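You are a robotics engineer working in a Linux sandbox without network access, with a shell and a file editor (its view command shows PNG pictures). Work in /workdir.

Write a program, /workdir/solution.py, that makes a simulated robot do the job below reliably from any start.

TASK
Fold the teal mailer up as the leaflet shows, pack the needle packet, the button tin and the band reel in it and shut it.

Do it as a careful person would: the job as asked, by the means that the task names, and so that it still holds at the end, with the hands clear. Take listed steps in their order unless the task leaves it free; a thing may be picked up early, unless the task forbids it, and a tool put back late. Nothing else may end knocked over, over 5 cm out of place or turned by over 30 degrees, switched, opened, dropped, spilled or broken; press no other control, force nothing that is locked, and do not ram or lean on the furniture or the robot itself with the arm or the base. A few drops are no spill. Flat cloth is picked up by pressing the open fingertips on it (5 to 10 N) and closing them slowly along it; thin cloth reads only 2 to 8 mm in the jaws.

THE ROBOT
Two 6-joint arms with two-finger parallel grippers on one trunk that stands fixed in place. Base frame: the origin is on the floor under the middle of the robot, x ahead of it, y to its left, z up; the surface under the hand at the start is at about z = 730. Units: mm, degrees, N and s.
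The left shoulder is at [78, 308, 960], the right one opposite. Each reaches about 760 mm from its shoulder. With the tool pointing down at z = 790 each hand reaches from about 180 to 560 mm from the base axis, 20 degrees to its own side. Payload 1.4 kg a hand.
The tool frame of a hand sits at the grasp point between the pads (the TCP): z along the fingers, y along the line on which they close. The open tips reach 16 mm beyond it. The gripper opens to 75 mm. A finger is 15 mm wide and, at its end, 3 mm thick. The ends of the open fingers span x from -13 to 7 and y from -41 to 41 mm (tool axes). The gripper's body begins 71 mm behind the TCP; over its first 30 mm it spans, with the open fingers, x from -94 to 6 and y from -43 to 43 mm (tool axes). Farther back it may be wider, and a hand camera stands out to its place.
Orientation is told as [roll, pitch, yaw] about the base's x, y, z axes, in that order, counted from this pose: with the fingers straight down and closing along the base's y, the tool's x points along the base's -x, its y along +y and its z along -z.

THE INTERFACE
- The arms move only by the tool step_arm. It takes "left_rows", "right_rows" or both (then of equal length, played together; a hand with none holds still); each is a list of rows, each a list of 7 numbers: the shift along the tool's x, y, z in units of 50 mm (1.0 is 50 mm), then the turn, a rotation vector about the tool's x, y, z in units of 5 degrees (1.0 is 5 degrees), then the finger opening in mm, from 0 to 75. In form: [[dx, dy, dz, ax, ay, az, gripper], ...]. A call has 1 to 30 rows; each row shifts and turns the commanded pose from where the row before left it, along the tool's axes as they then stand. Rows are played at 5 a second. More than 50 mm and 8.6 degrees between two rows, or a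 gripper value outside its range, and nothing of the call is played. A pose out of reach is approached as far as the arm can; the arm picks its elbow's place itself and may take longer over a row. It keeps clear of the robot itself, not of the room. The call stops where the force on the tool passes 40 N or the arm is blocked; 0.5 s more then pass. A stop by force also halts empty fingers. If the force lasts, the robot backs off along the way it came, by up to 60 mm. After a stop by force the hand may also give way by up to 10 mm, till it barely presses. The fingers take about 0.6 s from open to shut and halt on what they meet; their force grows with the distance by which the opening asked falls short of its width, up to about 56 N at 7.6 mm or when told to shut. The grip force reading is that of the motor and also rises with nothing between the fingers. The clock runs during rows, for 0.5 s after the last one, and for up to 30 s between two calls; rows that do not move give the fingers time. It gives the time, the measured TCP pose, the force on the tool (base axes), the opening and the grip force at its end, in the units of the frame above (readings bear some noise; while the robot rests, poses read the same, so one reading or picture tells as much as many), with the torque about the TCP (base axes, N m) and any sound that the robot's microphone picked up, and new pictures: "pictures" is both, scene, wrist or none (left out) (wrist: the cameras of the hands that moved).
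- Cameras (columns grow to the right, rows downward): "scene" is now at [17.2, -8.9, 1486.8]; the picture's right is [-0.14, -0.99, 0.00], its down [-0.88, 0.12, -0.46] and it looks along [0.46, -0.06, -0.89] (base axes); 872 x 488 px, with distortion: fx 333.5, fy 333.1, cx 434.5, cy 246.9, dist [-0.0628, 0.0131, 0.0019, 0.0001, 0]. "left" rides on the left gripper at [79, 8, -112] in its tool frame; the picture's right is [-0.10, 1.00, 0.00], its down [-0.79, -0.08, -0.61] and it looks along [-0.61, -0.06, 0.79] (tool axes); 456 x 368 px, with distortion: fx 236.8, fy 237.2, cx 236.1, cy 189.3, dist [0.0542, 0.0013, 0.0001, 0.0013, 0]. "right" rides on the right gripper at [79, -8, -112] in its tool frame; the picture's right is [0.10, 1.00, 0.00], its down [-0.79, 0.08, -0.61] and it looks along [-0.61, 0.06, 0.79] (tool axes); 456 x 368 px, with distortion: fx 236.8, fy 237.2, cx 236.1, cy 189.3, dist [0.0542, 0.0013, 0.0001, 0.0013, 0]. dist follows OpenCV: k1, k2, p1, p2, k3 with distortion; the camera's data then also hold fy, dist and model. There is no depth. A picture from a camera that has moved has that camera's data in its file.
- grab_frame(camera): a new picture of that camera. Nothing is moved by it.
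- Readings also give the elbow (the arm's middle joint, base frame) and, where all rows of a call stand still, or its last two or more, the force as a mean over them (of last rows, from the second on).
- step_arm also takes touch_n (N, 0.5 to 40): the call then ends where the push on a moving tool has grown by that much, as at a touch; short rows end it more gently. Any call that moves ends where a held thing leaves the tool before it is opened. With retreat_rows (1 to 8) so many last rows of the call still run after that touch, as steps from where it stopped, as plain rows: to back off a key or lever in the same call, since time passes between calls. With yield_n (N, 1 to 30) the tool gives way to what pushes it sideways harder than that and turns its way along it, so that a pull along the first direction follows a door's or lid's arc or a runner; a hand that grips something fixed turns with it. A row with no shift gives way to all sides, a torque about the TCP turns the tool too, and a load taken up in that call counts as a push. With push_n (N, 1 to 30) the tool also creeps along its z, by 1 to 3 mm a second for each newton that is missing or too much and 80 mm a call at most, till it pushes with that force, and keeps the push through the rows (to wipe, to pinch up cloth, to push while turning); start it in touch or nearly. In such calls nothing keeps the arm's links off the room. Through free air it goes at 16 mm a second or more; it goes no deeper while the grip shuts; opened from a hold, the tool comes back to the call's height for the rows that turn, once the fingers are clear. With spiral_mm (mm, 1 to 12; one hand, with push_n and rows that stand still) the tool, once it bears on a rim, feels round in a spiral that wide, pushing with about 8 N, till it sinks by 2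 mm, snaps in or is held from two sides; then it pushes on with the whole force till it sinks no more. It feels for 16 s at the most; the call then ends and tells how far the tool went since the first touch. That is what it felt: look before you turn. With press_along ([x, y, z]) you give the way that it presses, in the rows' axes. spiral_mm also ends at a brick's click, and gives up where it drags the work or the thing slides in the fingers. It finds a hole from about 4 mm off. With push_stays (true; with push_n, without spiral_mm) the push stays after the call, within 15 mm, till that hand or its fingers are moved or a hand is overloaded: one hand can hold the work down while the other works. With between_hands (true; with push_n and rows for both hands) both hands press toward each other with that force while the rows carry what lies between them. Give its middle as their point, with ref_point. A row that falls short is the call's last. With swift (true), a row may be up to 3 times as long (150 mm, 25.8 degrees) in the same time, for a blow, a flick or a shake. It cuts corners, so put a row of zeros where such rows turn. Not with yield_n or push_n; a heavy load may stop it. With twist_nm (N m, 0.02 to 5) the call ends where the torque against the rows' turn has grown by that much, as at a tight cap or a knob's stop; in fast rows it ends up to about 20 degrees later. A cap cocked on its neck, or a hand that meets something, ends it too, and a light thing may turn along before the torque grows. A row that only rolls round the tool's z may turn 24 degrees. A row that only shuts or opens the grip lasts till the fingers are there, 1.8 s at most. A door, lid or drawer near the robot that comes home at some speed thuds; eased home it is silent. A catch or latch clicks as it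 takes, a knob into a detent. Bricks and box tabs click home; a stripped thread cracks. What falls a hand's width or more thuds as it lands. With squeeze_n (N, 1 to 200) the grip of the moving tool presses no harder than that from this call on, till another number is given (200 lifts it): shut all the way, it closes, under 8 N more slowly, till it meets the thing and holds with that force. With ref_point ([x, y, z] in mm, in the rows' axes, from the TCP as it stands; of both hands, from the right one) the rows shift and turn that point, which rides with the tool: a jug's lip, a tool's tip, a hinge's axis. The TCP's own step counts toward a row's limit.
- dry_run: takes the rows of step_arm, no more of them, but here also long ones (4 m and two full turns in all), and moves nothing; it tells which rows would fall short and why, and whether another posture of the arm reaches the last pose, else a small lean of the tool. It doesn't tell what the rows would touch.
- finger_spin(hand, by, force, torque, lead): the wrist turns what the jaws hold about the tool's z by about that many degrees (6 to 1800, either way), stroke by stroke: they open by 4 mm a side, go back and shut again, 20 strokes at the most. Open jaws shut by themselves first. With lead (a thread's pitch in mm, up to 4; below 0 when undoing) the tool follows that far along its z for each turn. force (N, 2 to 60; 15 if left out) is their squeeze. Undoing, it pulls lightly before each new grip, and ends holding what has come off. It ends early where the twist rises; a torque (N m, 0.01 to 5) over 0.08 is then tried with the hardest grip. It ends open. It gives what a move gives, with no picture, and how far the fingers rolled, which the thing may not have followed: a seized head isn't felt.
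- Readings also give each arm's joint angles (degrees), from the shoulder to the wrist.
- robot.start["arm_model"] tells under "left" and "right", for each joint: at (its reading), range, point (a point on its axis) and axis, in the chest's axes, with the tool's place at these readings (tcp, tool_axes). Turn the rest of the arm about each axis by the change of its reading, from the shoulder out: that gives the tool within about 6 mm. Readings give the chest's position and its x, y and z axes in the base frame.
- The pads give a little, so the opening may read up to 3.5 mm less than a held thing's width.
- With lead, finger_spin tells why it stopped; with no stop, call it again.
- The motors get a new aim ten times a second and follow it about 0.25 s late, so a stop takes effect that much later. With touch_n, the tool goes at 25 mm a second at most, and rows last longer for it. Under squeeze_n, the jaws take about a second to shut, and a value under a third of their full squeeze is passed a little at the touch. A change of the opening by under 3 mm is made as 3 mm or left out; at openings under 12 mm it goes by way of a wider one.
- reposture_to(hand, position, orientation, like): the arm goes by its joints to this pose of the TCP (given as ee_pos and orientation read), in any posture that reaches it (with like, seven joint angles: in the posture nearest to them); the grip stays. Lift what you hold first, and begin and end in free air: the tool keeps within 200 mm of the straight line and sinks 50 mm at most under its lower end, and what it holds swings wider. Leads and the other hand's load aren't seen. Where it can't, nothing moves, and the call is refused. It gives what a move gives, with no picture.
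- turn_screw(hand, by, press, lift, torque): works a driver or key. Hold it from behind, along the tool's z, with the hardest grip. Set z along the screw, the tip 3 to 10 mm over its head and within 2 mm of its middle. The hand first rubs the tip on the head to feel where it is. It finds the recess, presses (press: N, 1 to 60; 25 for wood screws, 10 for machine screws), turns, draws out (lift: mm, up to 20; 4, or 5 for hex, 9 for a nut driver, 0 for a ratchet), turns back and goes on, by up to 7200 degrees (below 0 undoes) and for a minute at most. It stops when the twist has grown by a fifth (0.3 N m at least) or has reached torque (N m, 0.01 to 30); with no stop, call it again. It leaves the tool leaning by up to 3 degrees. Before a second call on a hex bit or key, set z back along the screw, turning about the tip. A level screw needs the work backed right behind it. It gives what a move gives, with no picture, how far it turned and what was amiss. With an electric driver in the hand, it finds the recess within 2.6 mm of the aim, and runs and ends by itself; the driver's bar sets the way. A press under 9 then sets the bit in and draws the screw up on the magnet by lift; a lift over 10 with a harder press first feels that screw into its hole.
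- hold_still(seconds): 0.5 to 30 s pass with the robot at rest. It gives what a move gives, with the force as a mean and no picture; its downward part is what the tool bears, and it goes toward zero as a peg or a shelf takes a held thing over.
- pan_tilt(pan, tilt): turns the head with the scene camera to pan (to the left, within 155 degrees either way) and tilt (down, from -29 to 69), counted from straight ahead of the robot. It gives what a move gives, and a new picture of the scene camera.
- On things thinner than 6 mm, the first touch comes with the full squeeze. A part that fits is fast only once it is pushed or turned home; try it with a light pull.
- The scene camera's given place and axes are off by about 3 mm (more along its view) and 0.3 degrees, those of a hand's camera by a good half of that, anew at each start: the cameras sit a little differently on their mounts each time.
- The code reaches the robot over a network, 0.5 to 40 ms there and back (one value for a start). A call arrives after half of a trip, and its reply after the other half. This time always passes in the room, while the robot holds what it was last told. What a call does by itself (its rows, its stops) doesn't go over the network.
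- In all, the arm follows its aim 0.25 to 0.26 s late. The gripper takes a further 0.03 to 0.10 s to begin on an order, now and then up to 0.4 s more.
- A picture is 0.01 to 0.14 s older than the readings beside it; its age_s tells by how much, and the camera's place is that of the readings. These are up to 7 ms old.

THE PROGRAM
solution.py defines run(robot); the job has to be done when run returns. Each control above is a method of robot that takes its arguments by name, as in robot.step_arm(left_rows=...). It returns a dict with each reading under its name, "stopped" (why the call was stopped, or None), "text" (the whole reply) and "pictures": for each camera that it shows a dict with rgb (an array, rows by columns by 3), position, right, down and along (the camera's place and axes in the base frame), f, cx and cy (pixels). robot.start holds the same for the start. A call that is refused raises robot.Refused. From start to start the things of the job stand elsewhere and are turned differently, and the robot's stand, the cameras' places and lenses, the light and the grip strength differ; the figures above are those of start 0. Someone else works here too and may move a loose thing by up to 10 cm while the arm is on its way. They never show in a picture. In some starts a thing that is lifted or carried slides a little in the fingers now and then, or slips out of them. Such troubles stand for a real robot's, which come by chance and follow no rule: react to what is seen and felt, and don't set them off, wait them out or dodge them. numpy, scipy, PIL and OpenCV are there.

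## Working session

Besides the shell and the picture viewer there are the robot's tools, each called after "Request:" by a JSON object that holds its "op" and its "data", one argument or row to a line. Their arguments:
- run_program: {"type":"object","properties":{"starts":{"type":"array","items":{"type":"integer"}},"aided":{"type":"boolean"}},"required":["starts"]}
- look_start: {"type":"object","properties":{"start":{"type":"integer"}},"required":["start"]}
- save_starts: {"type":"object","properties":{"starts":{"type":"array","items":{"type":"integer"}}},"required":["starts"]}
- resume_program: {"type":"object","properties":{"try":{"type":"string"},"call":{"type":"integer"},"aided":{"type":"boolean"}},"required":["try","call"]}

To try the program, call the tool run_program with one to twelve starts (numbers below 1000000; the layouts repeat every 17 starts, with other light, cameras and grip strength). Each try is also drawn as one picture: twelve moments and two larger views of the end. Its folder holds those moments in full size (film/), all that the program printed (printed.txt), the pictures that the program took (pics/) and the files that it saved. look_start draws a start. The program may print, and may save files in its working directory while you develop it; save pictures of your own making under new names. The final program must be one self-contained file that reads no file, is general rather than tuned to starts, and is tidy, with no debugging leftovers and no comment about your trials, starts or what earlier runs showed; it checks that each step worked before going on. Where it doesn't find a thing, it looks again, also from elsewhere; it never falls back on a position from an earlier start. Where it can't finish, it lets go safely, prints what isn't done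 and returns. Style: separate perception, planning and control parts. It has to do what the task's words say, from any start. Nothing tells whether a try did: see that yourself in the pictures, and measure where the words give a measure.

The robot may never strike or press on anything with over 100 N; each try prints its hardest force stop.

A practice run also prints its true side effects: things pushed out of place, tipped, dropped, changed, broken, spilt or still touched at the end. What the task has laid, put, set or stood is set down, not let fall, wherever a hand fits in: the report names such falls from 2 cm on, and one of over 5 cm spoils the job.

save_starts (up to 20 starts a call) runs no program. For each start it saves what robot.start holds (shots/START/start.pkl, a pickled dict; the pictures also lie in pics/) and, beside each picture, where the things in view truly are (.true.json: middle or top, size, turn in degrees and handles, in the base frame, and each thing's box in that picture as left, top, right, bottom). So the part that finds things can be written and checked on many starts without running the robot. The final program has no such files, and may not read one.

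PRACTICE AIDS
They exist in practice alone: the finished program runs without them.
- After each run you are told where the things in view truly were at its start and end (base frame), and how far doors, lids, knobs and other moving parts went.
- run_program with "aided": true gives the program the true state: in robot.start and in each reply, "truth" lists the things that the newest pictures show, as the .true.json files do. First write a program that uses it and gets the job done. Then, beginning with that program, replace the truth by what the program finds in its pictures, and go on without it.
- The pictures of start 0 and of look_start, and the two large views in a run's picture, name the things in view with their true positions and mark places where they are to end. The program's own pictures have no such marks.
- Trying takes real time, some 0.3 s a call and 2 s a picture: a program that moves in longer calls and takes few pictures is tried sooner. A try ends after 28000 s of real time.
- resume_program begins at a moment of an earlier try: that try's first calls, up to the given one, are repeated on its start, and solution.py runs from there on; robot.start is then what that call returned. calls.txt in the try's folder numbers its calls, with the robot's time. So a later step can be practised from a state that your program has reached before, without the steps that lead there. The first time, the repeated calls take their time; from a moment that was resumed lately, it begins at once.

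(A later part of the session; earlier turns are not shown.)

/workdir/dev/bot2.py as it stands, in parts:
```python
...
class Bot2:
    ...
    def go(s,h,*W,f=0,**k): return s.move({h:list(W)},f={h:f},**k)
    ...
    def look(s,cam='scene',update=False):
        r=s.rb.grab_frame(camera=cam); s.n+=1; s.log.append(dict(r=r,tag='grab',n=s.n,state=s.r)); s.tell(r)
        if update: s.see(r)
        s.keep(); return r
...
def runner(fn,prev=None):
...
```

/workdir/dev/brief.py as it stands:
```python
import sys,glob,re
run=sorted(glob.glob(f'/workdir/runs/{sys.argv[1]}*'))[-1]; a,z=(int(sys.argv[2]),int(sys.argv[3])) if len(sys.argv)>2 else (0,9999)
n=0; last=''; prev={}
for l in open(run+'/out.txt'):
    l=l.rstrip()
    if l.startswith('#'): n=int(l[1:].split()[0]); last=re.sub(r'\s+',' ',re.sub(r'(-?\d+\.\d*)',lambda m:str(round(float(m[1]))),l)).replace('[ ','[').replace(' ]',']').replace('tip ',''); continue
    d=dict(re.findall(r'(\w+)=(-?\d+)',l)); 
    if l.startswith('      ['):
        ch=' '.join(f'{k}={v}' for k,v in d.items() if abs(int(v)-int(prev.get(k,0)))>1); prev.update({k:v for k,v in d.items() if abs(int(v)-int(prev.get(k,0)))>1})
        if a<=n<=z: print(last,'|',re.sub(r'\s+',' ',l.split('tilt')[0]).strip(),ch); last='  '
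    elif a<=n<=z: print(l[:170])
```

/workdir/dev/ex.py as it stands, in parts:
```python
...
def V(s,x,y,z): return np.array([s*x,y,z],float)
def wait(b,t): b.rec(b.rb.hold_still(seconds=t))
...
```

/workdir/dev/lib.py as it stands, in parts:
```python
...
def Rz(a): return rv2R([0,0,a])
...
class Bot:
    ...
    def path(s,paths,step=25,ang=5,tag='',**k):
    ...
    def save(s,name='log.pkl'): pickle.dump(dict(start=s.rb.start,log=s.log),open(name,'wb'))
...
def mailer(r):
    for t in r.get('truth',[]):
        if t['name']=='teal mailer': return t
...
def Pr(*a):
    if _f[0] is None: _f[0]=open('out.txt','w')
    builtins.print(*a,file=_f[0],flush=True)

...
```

View /tmp/a.png

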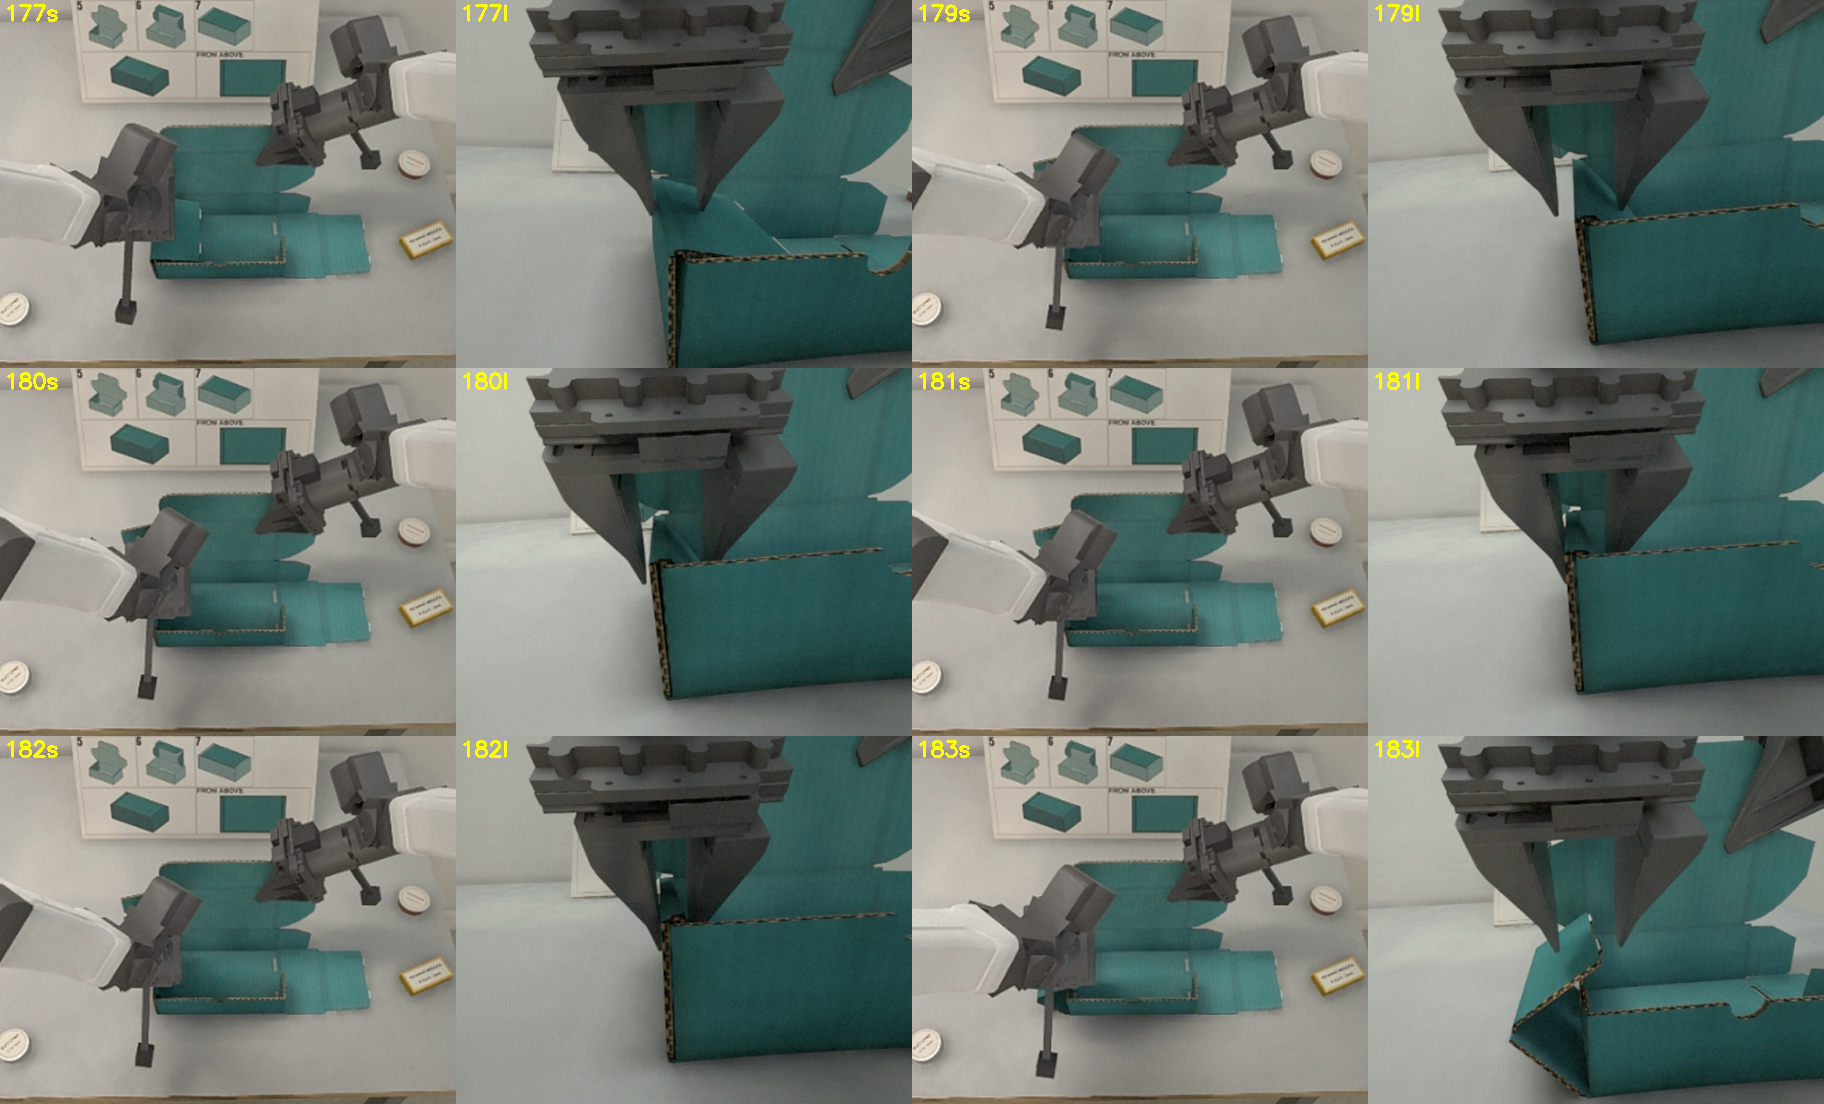

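```bash
cd /workdir/dev; python3 - <<'E'
import pickle
from lib import *
L=pickle.load(open('/workdir/runs/048_start14/log.pkl','rb'))['log']
for e in L:
    if e['n'] in(180,181,182):
        r=e['r']; m=mailer(r); M=Rz(m['yaw']); c=np.array([*m['centre'][:2],730])
        print(e['n'],m)
        for t in r['truth']:
            if 'left' in t['name'] and 'wall' in t['name']: print('  ',{k:v for k,v in t.items() if k not in('box','boxes')}, M.T@(np.array(t['centre'])-c))
E
python3 - <<'E'
import pickle,cv2,numpy as np
from PIL import Image
L=pickle.load(open('/workdir/runs/048_start14/log.pkl','rb'))['log']
ims=[]
for e in L:
    if e['n'] in(181,182):
        im=e['r']['pictures']['left']['rgb'][::-1,::-1][110:250,150:290]
        ims.append(cv2.resize((255*(im/255)**.55).astype(np.uint8),None,fx=5,fy=5,interpolation=cv2.INTER_CUBIC))
Image.fromarray(np.hstack(ims)).save('/tmp/a.png')
E
```

```text
180 {'name': 'teal mailer', 'centre': [404.0, 2.0, 731.0], 'size': [186.0, 108.0, 3.0], 'yaw': -90.0, 'tilt': 0, 'foot_top_z': [730.0, 733.0]}
   {'name': 'teal mailer left inner wall', 'centre': [404.0, 72.0, 768.0], 'handles': [[404.0, 59.0, 749.0]], 'moves': 'turns', 'axis': [1.0, 0.0, 0.0], 'pivot': [404.0, 90.0, 794.0], 'now': 49.0, 'shut_open': [90.0, 0.0]} [-70.   0.  38.]
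   {'name': 'teal mailer left wall top', 'centre': [404.0, 93.0, 794.0], 'moves': 'turns', 'axis': [1.0, 0.0, 0.0], 'pivot': [404.0, 96.0, 794.0], 'now': 98.0, 'shut_open': [90.0, 0.0]} [-91.   0.  64.]
   {'name': 'teal mailer left outer wall', 'centre': [404.0, 96.0, 763.0], 'moves': 'turns', 'axis': [1.0, 0.0, 0.0], 'pivot': [404.0, 95.0, 731.0], 'now': 88.8, 'shut_open': [90.0, 0.0]} [-94.   0.  33.]
181 {'name': 'teal mailer', 'centre': [404.0, 2.0, 731.0], 'size': [186.0, 108.0, 3.0], 'yaw': -90.0, 'tilt': 0, 'foot_top_z': [730.0, 733.0]}
   {'name': 'teal mailer left inner wall', 'centre': [404.0, 77.0, 765.0], 'handles': [[404.0, 67.0, 744.0]], 'moves': 'turns', 'axis': [1.0, -0.01, 0.0], 'pivot': [404.0, 89.0, 794.0], 'now': 58.9, 'shut_open': [90.0, 0.0]} [-75.   0.  35.]
   {'name': 'teal mailer left outer wall', 'centre': [404.0, 95.0, 763.0], 'moves': 'turns', 'axis': [1.0, -0.01, 0.0], 'pivot': [404.0, 95.0, 732.0], 'now': 89.6, 'shut_open': [90.0, 0.0]} [-93.   0.  33.]
   {'name': 'teal mailer left wall top', 'centre': [404.0, 92.0, 794.0], 'moves': 'turns', 'axis': [1.0, -0.01, 0.0], 'pivot': [404.0, 95.0, 795.0], 'now': 98.5, 'shut_open': [90.0, 0.0]} [-90.   0.  64.]
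182 {'name': 'teal mailer', 'centre': [404.0, 2.0, 731.0], 'size': [186.0, 108.0, 3.0], 'yaw': -90.0, 'tilt': 0, 'foot_top_z': [730.0, 733.0]}
   {'name': 'teal mailer left inner wall', 'centre': [405.0, 80.0, 765.0], 'handles': [[405.0, 75.0, 743.0]], 'moves': 'turns', 'axis': [1.0, -0.01, 0.0], 'pivot': [405.0, 88.0, 795.0], 'now': 84.8, 'shut_open': [90.0, 0.0]} [-78.   1.  35.]
   {'name': 'teal mailer left outer wall', 'centre': [405.0, 95.0, 763.0], 'moves': 'turns', 'axis': [1.0, -0.01, 0.0], 'pivot': [405.0, 95.0, 731.0], 'now': 90.4, 'shut_open': [90.0, 0.0]} [-93.   1.  33.]
   {'name': 'teal mailer left wall top', 'centre': [405.0, 91.0, 795.0], 'moves': 'turns', 'axis': [1.0, -0.01, 0.0], 'pivot': [405.0, 94.0, 794.0], 'now': 81.3, 'shut_open': [90.0, 0.0]} [-89.   1.  65.]
```

View /tmp/a.png

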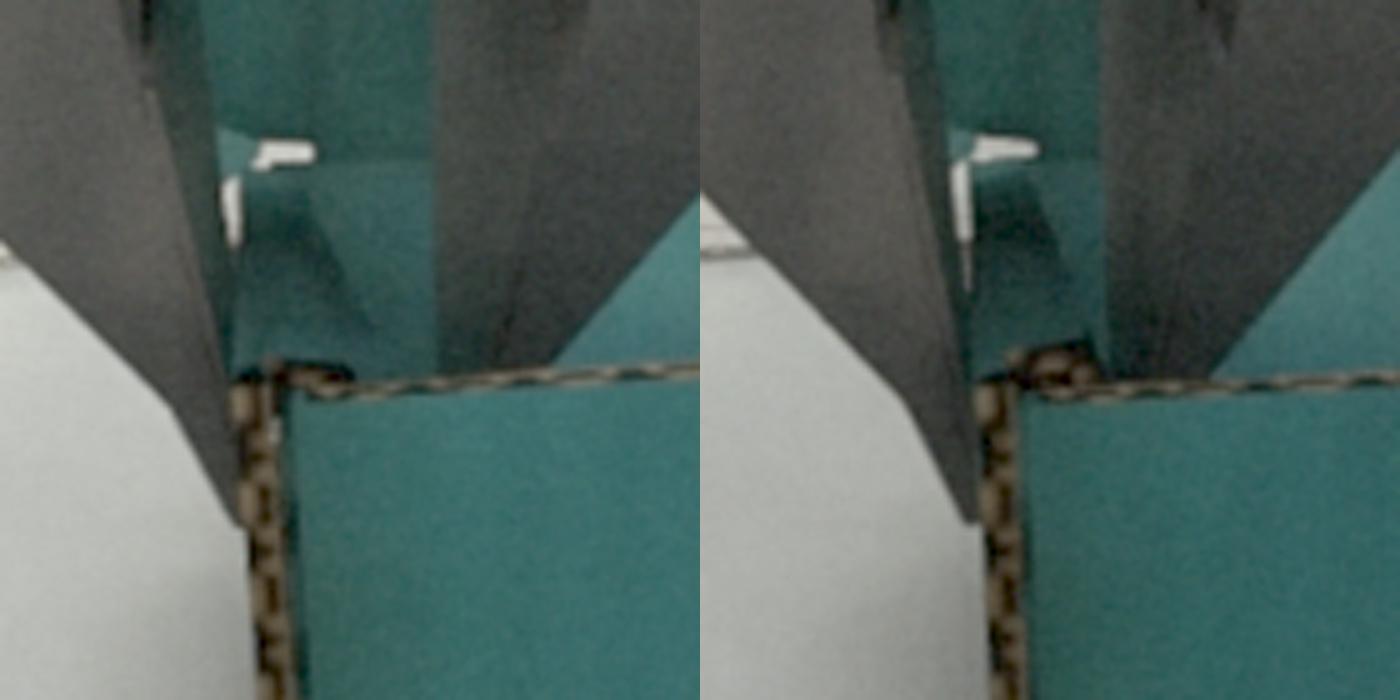

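```bash
cd /workdir; cat > solution.py <<'E'
import sys; sys.path.insert(0,'/workdir/dev')
from ex import *
def main(b):
    b.A=None; h='left'; s=-1; y=-5
    b.go(h,(V(s,89.5,y,30),None,0,Z*0),(None,),(None,),(None,),(None,),pic='both'); Pr(b.r['left_grasp_force'])
    wait(b,2); b.look('left'); Pr(b.r['left_grasp_force'],b.r['left_opening'])
    b.go(h,(None,None,None,Z*6),(None,),pic='both'); Pr(b.r['left_grasp_force'])
    b.go(h,(None,None,None,-Z*12),(None,),pic='both'); Pr(b.r['left_grasp_force'])
    b.go(h,(V(s,85,y,30),None,26,Z*0),(None,),(None,),pic='both')
    b.go(h,(V(s,85,y,18),None,34),(None,),pic='both')
    b.go(h,(V(s,89.5,y,18),None,0),(None,),(None,),(None,),(None,),pic='both'); Pr(b.r['left_grasp_force'])
    b.go(h,(None,None,36),(None,),(V(s,89.5,y-30,95),),pic='both')
run=runner(main,('048_start14',181))
E
python3 dev/stub.py 048:181 | tail -1
```

```text
(no output)
```

Request:
{"op": "resume_program", "data": {
  "try": "048_start14",
  "call": 181,
  "aided": true
}}

```text
start 14: the program ran to its end; ended at 375 s after 9 calls; force stops 0; side effects: parcel lid is still touched; parcel flap is still touched; picture: runs/049_start14/film.png
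truly, at the start (base frame, mm): teal mailer middle [373.0, -12.0, 731.0], turned -94.0 degrees; needle packet middle [395.0, -305.0, 738.0], turned -67.0 degrees; teal mailer inside top [377.0, -13.0, 733.0], turned -94.0 degrees; button tin middle [302.0, 300.0, 738.0], turned -44.0 degrees; band reel middle [483.0, -226.0, 738.0], turned -127.0 degrees; teal mailer left front ear middle [298.0, 108.0, 731.0], turned to -0.0 degrees (shut 90.0, open 0.0); teal mailer left outer wall middle [382.0, 112.0, 731.0], turned to -0.0 degrees (shut 90.0, open 0.0); teal mailer front wall middle [288.0, -6.0, 731.0], turned to 0.0 degrees (shut 90.0, open 0.0); teal mailer left wall top middle [385.0, 147.0, 731.0], turned to 0.0 degrees (shut 90.0, open 0.0); teal mailer left inner wall middle [388.0, 181.0, 731.0], turned to 0.0 degrees (shut 90.0, open 0.0); teal mailer left back ear middle [465.0, 95.0, 731.0], turned to 0.0 degrees (shut 90.0, open 0.0); teal mailer back wall middle [458.0, -19.0, 731.0], turned to -0.0 degrees (shut 90.0, open 0.0); teal mailer right front ear middle [280.0, -119.0, 731.0], turned to -0.0 degrees (shut 90.0, open 0.0); teal mailer right outer wall middle [363.0, -137.0, 731.0], turned to -0.0 degrees (shut 90.0, open 0.0); teal mailer left lid wing middle [550.0, 79.0, 731.0], turned to 0.0 degrees (shut 90.0, open 0.0); teal mailer lid middle [542.0, -26.0, 731.0], turned to -0.0 degrees (shut 90.0, open 0.0)
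truly, at the end (base frame, mm): teal mailer middle [405.0, 1.0, 732.0], turned -90.0 degrees; needle packet middle [403.0, -317.0, 738.0], turned -67.0 degrees; teal mailer inside top [409.0, 1.0, 733.0], turned -90.0 degrees; button tin middle [302.0, 300.0, 738.0], turned -44.0 degrees; band reel middle [544.0, -326.0, 738.0], turned -123.0 degrees; teal mailer right lid wing middle [462.0, -105.0, 847.0], turned to 0.0 degrees (shut 90.0, open 0.0); teal mailer left inner wall middle [406.0, 101.0, 794.0], turned to 63.3 degrees (shut 90.0, open 0.0); teal mailer left front ear middle [373.0, 92.0, 763.0], turned to 87.2 degrees (shut 90.0, open 0.0); teal mailer lid middle [463.0, 0.0, 847.0], turned to 4.1 degrees (shut 90.0, open 0.0); teal mailer left wall top middle [406.0, 133.0, 784.0], turned to 53.1 degrees (shut 90.0, open 0.0); teal mailer tuck flap middle [462.0, 0.0, 927.0], turned to 1.0 degrees (shut 90.0, open 0.0); teal mailer left outer wall middle [406.0, 114.0, 756.0], turned to 51.4 degrees (shut 90.0, open 0.0); teal mailer left lid wing middle [464.0, 106.0, 847.0], turned to -1.3 degrees (shut 90.0, open 0.0); teal mailer left back ear middle [438.0, 92.0, 763.0], turned to 87.6 degrees (shut 90.0, open 0.0); teal mailer front wall middle [348.0, 1.0, 763.0], turned to 85.8 degrees (shut 90.0, open 0.0); teal mailer right back ear middle [460.0, -113.0, 761.0], turned to -0.9 degrees (shut 90.0, open 0.0)
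truly, parts that move: teal mailer left front ear turns from 90 (shut) to 0 (open) degrees: -0 at the start, -0 to 90.5 on the way, 87.2 at the end; teal mailer left outer wall turns from 90 (shut) to 0 (open) degrees: -0 at the start, -0 to 90.4 on the way, 51.4 at the end; teal mailer front wall turns from 90 (shut) to 0 (open) degrees: 0 at the start, 0 to 89.8 on the way, 85.8 at the end; teal mailer left wall top turns from 90 (shut) to 0 (open) degrees: 0 at the start, 0 to 98.5 on the way, 53.1 at the end; teal mailer left inner wall turns from 90 (shut) to 0 (open) degrees: 0 at the start, 0 to 111.9 on the way, 63.3 at the end; teal mailer left back ear turns from 90 (shut) to 0 (open) degrees: 0 at the start, 0 to 87.6 on the way, 87.6 at the end; teal mailer back wall turns from 90 (shut) to 0 (open) degrees: -0 at the start, -0 to 88.2 on the way, 86.2 at the end; teal mailer right front ear turns from 90 (shut) to 0 (open) degrees: -0 at the start, -0 to 87.6 on the way, 87.4 at the end
```

```bash
cd /workdir; python3 dev/brief.py 049 | cut -c1-200
```

```text
#182 l [-91 -3 33] err [-2 2 3] F [0 0 -1] o 8 | [-2. -3. 1.] 0.0 B=86 F=86 lfe=90 li=111 lo=90 lt=69 Lid=4
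52.4
   | [-2. -3. 1.] 0.0 
53.2 8.5
#185 l [-91 -2 33] err [-2 3 3] F [0 0 5] o 8 | [-2. -3. 2.] 0.0 
53.0
#186 l [-92 -5 31] err [-3 0 1] F [0 1 -13] o 8 | [-2. -3. 1.] 0.0 
53.2
#187 l [-86 -12 22] err [-1 -7 -8] F [0 0 2] o 26 | [-2. -3. 2.] 0.0 li=90 lt=73
#188 l [-82 -7 18] err [3 -2 0] F [0 1 -3] o 34 | [-2. -3. 2.] 0.0 li=86 lo=88 lt=71
#189 l [-93 -5 18] err [-3 0 0] F [1 0 0] o 8 | [-2. -3. 1.] -1.0 li=112 lo=90 lt=68
52.7
#190 l [-90 -35 94] err [0 0 -2] F [0 -2 4] o 36 | [-2. -3. 2.] 0.0 lfe=87 li=63 lo=51 lt=53
```

```bash
cd /workdir; cat > solution.py <<'E'
import sys; sys.path.insert(0,'/workdir/dev')
from ex import *
def main(b):
    b.A=None; h='left'; s=-1; y=-5
    def st(z,o,F): b.go(h,(V(s,94.5-o/2,y,z),None,o,-Z*F),(None,),(None,),step=4,pic='wrist',keep=1)
    st(32,21,7); st(27,18,7); st(22,15,7); st(17,12,7); st(12,12,7)
    b.go(h,(None,None,0),(None,),(None,),(None,),pic='wrist')
    b.go(h,(None,None,16,Z*0),(None,),(None,),(None,),pic='wrist')
    st(42,16,-3); st(42,12,0); st(32,12,8); st(22,12,8); st(12,12,8)
    b.go(h,(None,None,0),(None,),(None,),(None,),pic='wrist')
    b.go(h,(None,None,36,Z*0),(None,),(V(s,89.5,y-30,95),),pic='both')
run=runner(main,('048_start14',181))
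E
python3 dev/stub.py 048:181 | tail -2
```

```text
last #195 l tip [-76.5 -26.9 112.7] err [13.   8.1 17.7] F [-0.9  0.7 -3. ] o 36.0
```

Request:
{"op": "resume_program", "data": {
  "try": "048_start14",
  "call": 181,
  "aided": true
}}

```text
start 14: the program ran to its end; ended at 380 s after 14 calls; force stops 1, the hardest at 40 N; side effects: parcel lid is still touched; parcel flap is still touched; picture: runs/050_start14/film.png
truly, at the start (base frame, mm): teal mailer middle [373.0, -12.0, 731.0], turned -94.0 degrees; needle packet middle [395.0, -305.0, 738.0], turned -67.0 degrees; teal mailer inside top [377.0, -13.0, 733.0], turned -94.0 degrees; button tin middle [302.0, 300.0, 738.0], turned -44.0 degrees; band reel middle [483.0, -226.0, 738.0], turned -127.0 degrees; teal mailer left front ear middle [298.0, 108.0, 731.0], turned to -0.0 degrees (shut 90.0, open 0.0); teal mailer left outer wall middle [382.0, 112.0, 731.0], turned to -0.0 degrees (shut 90.0, open 0.0); teal mailer front wall middle [288.0, -6.0, 731.0], turned to 0.0 degrees (shut 90.0, open 0.0); teal mailer left wall top middle [385.0, 147.0, 731.0], turned to 0.0 degrees (shut 90.0, open 0.0); teal mailer left inner wall middle [388.0, 181.0, 731.0], turned to 0.0 degrees (shut 90.0, open 0.0); teal mailer left back ear middle [465.0, 95.0, 731.0], turned to 0.0 degrees (shut 90.0, open 0.0); teal mailer back wall middle [458.0, -19.0, 731.0], turned to -0.0 degrees (shut 90.0, open 0.0); teal mailer right front ear middle [280.0, -119.0, 731.0], turned to -0.0 degrees (shut 90.0, open 0.0); teal mailer right outer wall middle [363.0, -137.0, 731.0], turned to -0.0 degrees (shut 90.0, open 0.0); teal mailer left lid wing middle [550.0, 79.0, 731.0],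 turned to 0.0 degrees (shut 90.0, open 0.0); teal mailer lid middle [542.0, -26.0, 731.0], turned to -0.0 degrees (shut 90.0, open 0.0)
truly, at the end (base frame, mm): teal mailer middle [404.0, 2.0, 732.0], turned -90.0 degrees; needle packet middle [403.0, -317.0, 738.0], turned -67.0 degrees; teal mailer inside top [408.0, 2.0, 733.0], turned -90.0 degrees; button tin middle [302.0, 300.0, 738.0], turned -44.0 degrees; band reel middle [544.0, -326.0, 738.0], turned -123.0 degrees; teal mailer left outer wall middle [404.0, 95.0, 763.0], turned to 89.7 degrees (shut 90.0, open 0.0); teal mailer left inner wall middle [404.0, 87.0, 766.0], turned to 106.2 degrees (shut 90.0, open 0.0); teal mailer left front ear middle [371.0, 92.0, 763.0], turned to 89.5 degrees (shut 90.0, open 0.0); teal mailer left wall top middle [404.0, 92.0, 796.0], turned to 69.8 degrees (shut 90.0, open 0.0); teal mailer right lid wing middle [459.0, -103.0, 847.0], turned to 0.0 degrees (shut 90.0, open 0.0); teal mailer lid middle [459.0, 2.0, 847.0], turned to 1.0 degrees (shut 90.0, open 0.0); teal mailer tuck flap middle [459.0, 2.0, 927.0], turned to 1.0 degrees (shut 90.0, open 0.0); teal mailer front wall middle [348.0, 1.0, 763.0], turned to 85.9 degrees (shut 90.0, open 0.0); teal mailer back wall middle [459.0, 2.0, 763.0], turned to 89.0 degrees (shut 90.0, open 0.0); teal mailer left lid wing middle [459.0, 107.0, 847.0], turned to -1.3 degrees (shut 90.0, open 0.0); teal mailer right back ear middle [459.0, -112.0, 762.0], turned to -0.9 degrees (shut 90.0, open 0.0)
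truly, parts that move: teal mailer left front ear turns from 90 (shut) to 0 (open) degrees: -0 at the start, -0 to 90.1 on the way, 89.5 at the end; teal mailer left outer wall turns from 90 (shut) to 0 (open) degrees: -0 at the start, -0 to 90.4 on the way, 89.7 at the end; teal mailer front wall turns from 90 (shut) to 0 (open) degrees: 0 at the start, 0 to 86.1 on the way, 85.9 at the end; teal mailer left wall top turns from 90 (shut) to 0 (open) degrees: 0 at the start, 0 to 98.5 on the way, 69.8 at the end; teal mailer left inner wall turns from 90 (shut) to 0 (open) degrees: 0 at the start, 0 to 111.3 on the way, 106.2 at the end; teal mailer left back ear turns from 90 (shut) to 0 (open) degrees: 0 at the start, 0 to 0 on the way, 0 at the end; teal mailer back wall turns from 90 (shut) to 0 (open) degrees: -0 at the start, -0 to 89.2 on the way, 89 at the end; teal mailer right front ear turns from 90 (shut) to 0 (open) degrees: -0 at the start, -0 to -0 on the way, -0 at the end
```

```bash
cd /workdir; python3 dev/brief.py 050 | cut -c1-200
```

```text
#182 l [-86 -6 31] err [-2 0 -1] F [1 -1 -5] o 22 | [-3. -4. 1.] 0.0 B=88 F=86 lfe=90 li=62 lo=90 lt=98 Lid=2
#183 l [-86 -5 31] err [0 0 4] F [2 3 -12] o 21 | [-3. -4. 1.] 0.0 li=69 lt=92
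#184 l [-87 -5 30] err [0 0 8] F [3 5 -16] o 20 | [-3. -4. 1.] 0.0 li=73 lt=89
#185 l [-87 -5 30] err [2 0 13] F [3 7 -20] o 18 | [-3. -4. 1.] 0.0 li=80 lt=85
#186 l [-87 -5 30] err [1 0 18] F [4 9 -23] o 18 | [-3. -4. 1.] 0.0 
#187 l [-88 -5 30] err [0 0 18] F [2 8 -22] o 18 | [-3. -4. 1.] 0.0 li=82 lt=83
#188 l [-89 -3 30] err [0 2 18] F [2 8 -15] o 18 | [-2. -4. 1.] 0.0 li=84
   STOP stopped in row 10 (left hand): the held thing left the tool; the commanded pose is now the measured one
   NOTE stopped in row 10 (left hand) the held thing left the tool; the commanded pose is now the measured one
#189 l [-92 -3 42] err [0 0 0] F [0 0 0] o 16 | [-6. -1. 4.] 0.0 li=96 lt=73
   STOP stopped in row 4 (left hand): the held thing left the tool; the commanded pose is now the measured one
   NOTE stopped in row 4 (left hand) the held thing left the tool; the commanded pose is now the measured one
#190 l [-91 -5 40] err [0 0 0] F [0 0 0] o 12 | [-3. -4. 3.] 0.0 li=104 lt=71
#191 l [-92 -7 29] err [-3 -2 -3] F [0 0 -7] o 13 | [-3. -4. 1.] 0.0 
#192 l [-92 -8 18] err [-3 -3 -4] F [0 0 -9] o 13 | [-3. -4. 1.] 0.0 li=107
#193 l [-92 -9 9] err [-3 -4 -3] F [0 1 -9] o 13 | [-3. -4. 1.] 0.0 
#194 l [-93 -9 9] err [-4 -4 -3] F [0 1 -10] o 8 | [-3. -4. 1.] 0.0 li=111 lt=69
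   STOP stopped in row 2 (left hand): the force on the tool passed its limit at 40 N (the readings are from after the stop); the commanded pose is now the measured one
   NOTE stopped in row 2 (left hand) the force on the tool passed its limit at 40 N (the readings are from after the stop); the commanded pose is now the measured one
#195 l [-96 -8 8] err [0 0 0] F [0 0 0] o 34 | [-3. -4. 2.] 0.0 li=106
```

```bash
cd /workdir; cat > solution.py <<'E'
import sys; sys.path.insert(0,'/workdir/dev')
from ex import *
def main(b):
    b.A=None; h='left'; s=-1; y=-5
    b.go(h,(V(s,90,y,14),None,40),(None,),(None,),pic='wrist')
    b.go(h,(V(s,90,y,30),None,50),(None,),(None,),pic='wrist')
    b.go(h,(V(s,90,y-20,85),None,50),(None,),(None,),pic='both')
run=runner(main,('050_start14',195))
E
python3 - <<'E'
import pickle
L=pickle.load(open('/workdir/runs/050_start14/log.pkl','rb'))['log']
for e in L:
    r=e['r']; print(e['n'],r['left_opening'],r['left_grasp_force'],r['left_wrist_force'],r['time'],[l for l in r['text'].split('\n') if 'sound' in l or 'click' in l])
E
```

```text
182 21.7 7.1 [-0.5, 3.8, 6.1] 360.4 []
183 20.6 20.6 [-1.8, 3.1, 14.3] 361.7 []
184 19.6 31.0 [-4.9, 2.9, 17.1] 363.0 []
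185 18.1 46.5 [-5.7, 5.9, 20.7] 364.3 []
186 17.9 46.4 [-7.8, 6.4, 25.4] 365.7 []
187 17.6 45.1 [-9.4, 5.1, 25.7] 367.0 []
188 18.2 18.0 [-9.9, 6.4, 17.1] 369.1 []
189 15.8 1.8 [-0.3, 1.0, 0.0] 371.6 []
190 12.5 1.6 [0.5, 2.2, 0.3] 372.6 []
191 12.6 3.7 [0.7, 0.7, 7.8] 374.8 []
192 12.6 3.3 [0.5, -1.0, 5.5] 376.3 []
193 12.9 4.2 [0.2, -0.6, 7.6] 377.8 []
194 8.5 44.3 [-0.8, 1.0, 10.3] 379.3 []
195 34.3 0.1 [-0.9, 0.3, -0.4] 380.1 []
```

Request:
{"op": "resume_program", "data": {
  "try": "050_start14",
  "call": 195,
  "aided": true
}}

```text
start 14: the program ran to its end; ended at 384 s after 3 calls; force stops 1, the hardest at 40 N; side effects: parcel lid is still touched; parcel flap is still touched; picture: runs/051_start14/film.png
truly, at the start (base frame, mm): teal mailer middle [373.0, -12.0, 731.0], turned -94.0 degrees; needle packet middle [395.0, -305.0, 738.0], turned -67.0 degrees; teal mailer inside top [377.0, -13.0, 733.0], turned -94.0 degrees; button tin middle [302.0, 300.0, 738.0], turned -44.0 degrees; band reel middle [483.0, -226.0, 738.0], turned -127.0 degrees; teal mailer left front ear middle [298.0, 108.0, 731.0], turned to -0.0 degrees (shut 90.0, open 0.0); teal mailer left outer wall middle [382.0, 112.0, 731.0], turned to -0.0 degrees (shut 90.0, open 0.0); teal mailer front wall middle [288.0, -6.0, 731.0], turned to 0.0 degrees (shut 90.0, open 0.0); teal mailer left wall top middle [385.0, 147.0, 731.0], turned to 0.0 degrees (shut 90.0, open 0.0); teal mailer left inner wall middle [388.0, 181.0, 731.0], turned to 0.0 degrees (shut 90.0, open 0.0); teal mailer left back ear middle [465.0, 95.0, 731.0], turned to 0.0 degrees (shut 90.0, open 0.0); teal mailer back wall middle [458.0, -19.0, 731.0], turned to -0.0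 degrees (shut 90.0, open 0.0); teal mailer right front ear middle [280.0, -119.0, 731.0], turned to -0.0 degrees (shut 90.0, open 0.0); teal mailer right outer wall middle [363.0, -137.0, 731.0], turned to -0.0 degrees (shut 90.0, open 0.0); teal mailer left lid wing middle [550.0, 79.0, 731.0], turned to 0.0 degrees (shut 90.0, open 0.0); teal mailer lid middle [542.0, -26.0, 731.0], turned to -0.0 degrees (shut 90.0, open 0.0)
truly, at the end (base frame, mm): teal mailer middle [404.0, 2.0, 732.0], turned -90.0 degrees; needle packet middle [403.0, -317.0, 738.0], turned -67.0 degrees; teal mailer inside top [408.0, 2.0, 733.0], turned -90.0 degrees; button tin middle [302.0, 300.0, 738.0], turned -44.0 degrees; band reel middle [544.0, -326.0, 738.0], turned -123.0 degrees; teal mailer left wall top middle [404.0, 92.0, 796.0], turned to 69.9 degrees (shut 90.0, open 0.0); teal mailer right lid wing middle [459.0, -103.0, 847.0], turned to 0.0 degrees (shut 90.0, open 0.0); teal mailer left front ear middle [372.0, 92.0, 763.0], turned to 89.5 degrees (shut 90.0, open 0.0); teal mailer left inner wall middle [404.0, 87.0, 766.0], turned to 106.0 degrees (shut 90.0, open 0.0); teal mailer left outer wall middle [404.0, 95.0, 763.0], turned to 89.6 degrees (shut 90.0, open 0.0); teal mailer lid middle [459.0, 2.0, 847.0], turned to 1.0 degrees (shut 90.0, open 0.0); teal mailer tuck flap middle [459.0, 2.0, 927.0], turned to 1.0 degrees (shut 90.0, open 0.0); teal mailer left lid wing middle [460.0, 107.0, 847.0], turned to -1.3 degrees (shut 90.0, open 0.0); teal mailer front wall middle [348.0, 2.0, 763.0], turned to 85.9 degrees (shut 90.0, open 0.0); teal mailer right back ear middle [459.0, -112.0, 762.0], turned to -0.9 degrees (shut 90.0, open 0.0); teal mailer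 back wall middle [459.0, 2.0, 763.0], turned to 88.9 degrees (shut 90.0, open 0.0)
truly, parts that move: teal mailer left front ear turns from 90 (shut) to 0 (open) degrees: -0 at the start, -0 to 90.1 on the way, 89.5 at the end; teal mailer left outer wall turns from 90 (shut) to 0 (open) degrees: -0 at the start, -0 to 90.4 on the way, 89.6 at the end; teal mailer front wall turns from 90 (shut) to 0 (open) degrees: 0 at the start, 0 to 86.1 on the way, 85.9 at the end; teal mailer left wall top turns from 90 (shut) to 0 (open) degrees: 0 at the start, 0 to 98.5 on the way, 69.9 at the end; teal mailer left inner wall turns from 90 (shut) to 0 (open) degrees: 0 at the start, 0 to 111.3 on the way, 106 at the end; teal mailer left back ear turns from 90 (shut) to 0 (open) degrees: 0 at the start, 0 to 0 on the way, 0 at the end; teal mailer back wall turns from 90 (shut) to 0 (open) degrees: -0 at the start, -0 to 89.2 on the way, 88.9 at the end; teal mailer right front ear turns from 90 (shut) to 0 (open) degrees: -0 at the start, -0 to -0 on the way, -0 at the end
```

```bash
cd /workdir; python3 dev/brief.py 051 | cut -c1-200
```

```text
#196 l [-89 -8 12] err [1 -2 -2] F [-1 -2 4] o 40 | [-3. -4. 2.] 0.0 B=89 F=86 lfe=90 li=106 lo=90 lt=70
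#197 l [-88 -6 28] err [2 -1 -2] F [-1 -1 4] o 50 | [-3. -4. 2.] 0.0 
#198 l [-88 -24 84] err [2 1 -1] F [-1 -1 3] o 50 | [-3. -4. 2.] 0.0 
```

```bash
cd /workdir; cat > solution.py <<'E'
import sys; sys.path.insert(0,'/workdir/dev')
from ex import *
def main(b):
    b.A=None; h='left'; s=-1; y=-5
    def st(z,o,F): b.go(h,(V(s,89.5,y,z),None,o,-Z*F),(None,),(None,),step=4,pic='wrist',keep=1); Pr(b.r['left_opening'],b.r['left_grasp_force'])
    for o in(10.5,9.5,8.5):
        st(34,22,0); st(34,o,0); st(24,o,8); st(16,o,8); st(16,22,0)
    b.go(h,(None,None,36,Z*0),(None,),(V(s,89.5,y-30,95),),pic='both')
run=runner(main,('051_start14',197))
E
```

```text
(no output)
```

Request:
{"op": "resume_program", "data": {
  "try": "051_start14",
  "call": 197,
  "aided": true
}}

```text
start 14: the program ran to its end; ended at 408 s after 16 calls; force stops 2, the hardest at 40 N; side effects: parcel lid is still touched; parcel flap is still touched; picture: runs/052_start14/film.png
truly, at the start (base frame, mm): teal mailer middle [373.0, -12.0, 731.0], turned -94.0 degrees; needle packet middle [395.0, -305.0, 738.0], turned -67.0 degrees; teal mailer inside top [377.0, -13.0, 733.0], turned -94.0 degrees; button tin middle [302.0, 300.0, 738.0], turned -44.0 degrees; band reel middle [483.0, -226.0, 738.0], turned -127.0 degrees; teal mailer left front ear middle [298.0, 108.0, 731.0], turned to -0.0 degrees (shut 90.0, open 0.0); teal mailer left outer wall middle [382.0, 112.0, 731.0], turned to -0.0 degrees (shut 90.0, open 0.0); teal mailer front wall middle [288.0, -6.0, 731.0], turned to 0.0 degrees (shut 90.0, open 0.0); teal mailer left wall top middle [385.0, 147.0, 731.0], turned to 0.0 degrees (shut 90.0, open 0.0); teal mailer left inner wall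 middle [388.0, 181.0, 731.0], turned to 0.0 degrees (shut 90.0, open 0.0); teal mailer left back ear middle [465.0, 95.0, 731.0], turned to 0.0 degrees (shut 90.0, open 0.0); teal mailer back wall middle [458.0, -19.0, 731.0], turned to -0.0 degrees (shut 90.0, open 0.0); teal mailer right front ear middle [280.0, -119.0, 731.0], turned to -0.0 degrees (shut 90.0, open 0.0); teal mailer right outer wall middle [363.0, -137.0, 731.0], turned to -0.0 degrees (shut 90.0, open 0.0); teal mailer left lid wing middle [550.0, 79.0, 731.0], turned to 0.0 degrees (shut 90.0, open 0.0); teal mailer lid middle [542.0, -26.0, 731.0], turned to -0.0 degrees (shut 90.0, open 0.0)
truly, at the end (base frame, mm): teal mailer middle [405.0, 0.0, 732.0], turned -90.0 degrees; needle packet middle [403.0, -317.0, 738.0], turned -67.0 degrees; teal mailer inside top [409.0, 0.0, 733.0], turned -90.0 degrees; button tin middle [302.0, 300.0, 738.0], turned -44.0 degrees; band reel middle [544.0, -326.0, 738.0], turned -123.0 degrees; teal mailer right lid wing middle [460.0, -105.0, 847.0], turned to 0.0 degrees (shut 90.0, open 0.0); teal mailer left wall top middle [405.0, 90.0, 795.0], turned to 81.7 degrees (shut 90.0, open 0.0); teal mailer lid middle [460.0, 0.0, 847.0], turned to 1.4 degrees (shut 90.0, open 0.0); teal mailer left front ear middle [374.0, 90.0, 762.0], turned to 89.5 degrees (shut 90.0, open 0.0); teal mailer tuck flap middle [460.0, 0.0, 927.0], turned to 0.9 degrees (shut 90.0, open 0.0); teal mailer left inner wall middle [405.0, 86.0, 765.0], turned to 97.6 degrees (shut 90.0, open 0.0); teal mailer left outer wall middle [405.0, 94.0, 763.0], turned to 89.6 degrees (shut 90.0, open 0.0); teal mailer left lid wing middle [461.0, 105.0, 847.0], turned to -1.3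 degrees (shut 90.0, open 0.0); teal mailer front wall middle [350.0, 0.0, 763.0], turned to 87.9 degrees (shut 90.0, open 0.0); teal mailer right back ear middle [460.0, -114.0, 762.0], turned to -0.9 degrees (shut 90.0, open 0.0); teal mailer back wall middle [460.0, 0.0, 763.0], turned to 88.6 degrees (shut 90.0, open 0.0)
truly, parts that move: teal mailer left front ear turns from 90 (shut) to 0 (open) degrees: -0 at the start, -0 to 90.2 on the way, 89.5 at the end; teal mailer left outer wall turns from 90 (shut) to 0 (open) degrees: -0 at the start, -0 to 90.4 on the way, 89.6 at the end; teal mailer front wall turns from 90 (shut) to 0 (open) degrees: 0 at the start, 0 to 87.9 on the way, 87.9 at the end; teal mailer left wall top turns from 90 (shut) to 0 (open) degrees: 0 at the start, 0 to 81.7 on the way, 81.7 at the end; teal mailer left inner wall turns from 90 (shut) to 0 (open) degrees: 0 at the start, 0 to 109.6 on the way, 97.6 at the end; teal mailer left back ear turns from 90 (shut) to 0 (open) degrees: 0 at the start, 0 to 0 on the way, 0 at the end; teal mailer back wall turns from 90 (shut) to 0 (open) degrees: -0 at the start, -0 to 89 on the way, 88.6 at the end; teal mailer right front ear turns from 90 (shut) to 0 (open) degrees: -0 at the start, -0 to -0 on the way, -0 at the end
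```

```bash
cd /workdir; python3 dev/brief.py 052 | cut -c1-200
```

```text
#198 l [-87 -5 31] err [2 0 -3] F [0 -1 4] o 22 | [-3. -4. 2.] 0.0 B=89 F=86 lfe=90 li=106 lo=90 lt=70
21.6 0.2
#199 l [-90 -5 31] err [-1 0 -3] F [0 -1 4] o 12 | [-2. -4. 2.] 0.0 li=108
11.6 4.6
#200 l [-91 -9 17] err [-2 -4 -7] F [0 -1 -7] o 11 | [-2. -4. 1.] 0.0 
11.2 3.1
   STOP stopped in row 2 (left hand): the held thing left the tool; the commanded pose is now the measured one
   NOTE stopped in row 2 (left hand) the held thing left the tool; the commanded pose is now the measured one
#201 l [-93 -9 12] err [0 0 0] F [0 0 0] o 11 | [-2. -4. 2.] 0.0 li=110
10.9 3.5
#202 l [-90 -6 17] err [0 -1 1] F [0 1 -2] o 22 | [-2. -4. 2.] 0.0 
21.8 0.0
#203 l [-89 -5 37] err [1 0 3] F [0 0 0] o 22 | [-2. -4. 2.] 0.0 
21.8 0.2
   STOP stopped in row 2 (left hand): the held thing left the tool; the commanded pose is now the measured one
   NOTE stopped in row 2 (left hand) the held thing left the tool; the commanded pose is now the measured one
#204 l [-91 -5 37] err [0 0 0] F [0 0 0] o 10 | [-2. -4. 2.] 0.0 li=104 lt=76 Lid=2
9.9 5.8
   NOTE heard click, click
#205 l [-92 -6 25] err [-2 -1 1] F [0 2 -11] o 10 | [-2. -4. 1.] 0.0 li=100 lt=81
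10.2 6.6
#206 l [-91 -5 17] err [-2 0 1] F [0 1 -11] o 10 | [-2. -4. 1.] 0.0 F=88
10.2 6.5
#207 l [-93 -11 9] err [-3 -6 -7] F [0 0 1] o 22 | [-2. -4. 2.] 0.0 li=98
22.1 0.0
#208 l [-88 -5 34] err [2 0 0] F [0 -2 4] o 22 | [-2. -4. 2.] 0.0 
22.1 0.0
#209 l [-91 -6 34] err [-2 -1 0] F [0 -1 2] o 10 | [-1. -4. 2.] 0.0 
9.9 8.8
#210 l [-92 -6 29] err [-2 -1 5] F [1 3 -14] o 10 | [-1. -4. 2.] 0.0 
10.1 9.2
#211 l [-92 -5 23] err [-2 0 7] F [1 3 -15] o 10 | [-1. -4. 1.] 0.0 
10.1 9.5
   STOP stopped in row 2 (left hand): the force on the tool passed its limit at 40 N (the readings are from after the stop); the commanded pose is now the measured one
   NOTE stopped in row 2 (left hand) the force on the tool passed its limit at 40 N (the readings are from after the stop); the commanded pose is now the measured one
#212 l [-96 -14 8] err [0 0 0] F [0 0 0] o 22 | [-1. -4. 2.] 0.0 
22.1 0.0
#213 l [-91 -35 94] err [-1 0 -2] F [0 -2 5] o 36 | [-1. -3. 2.] 0.0 
```

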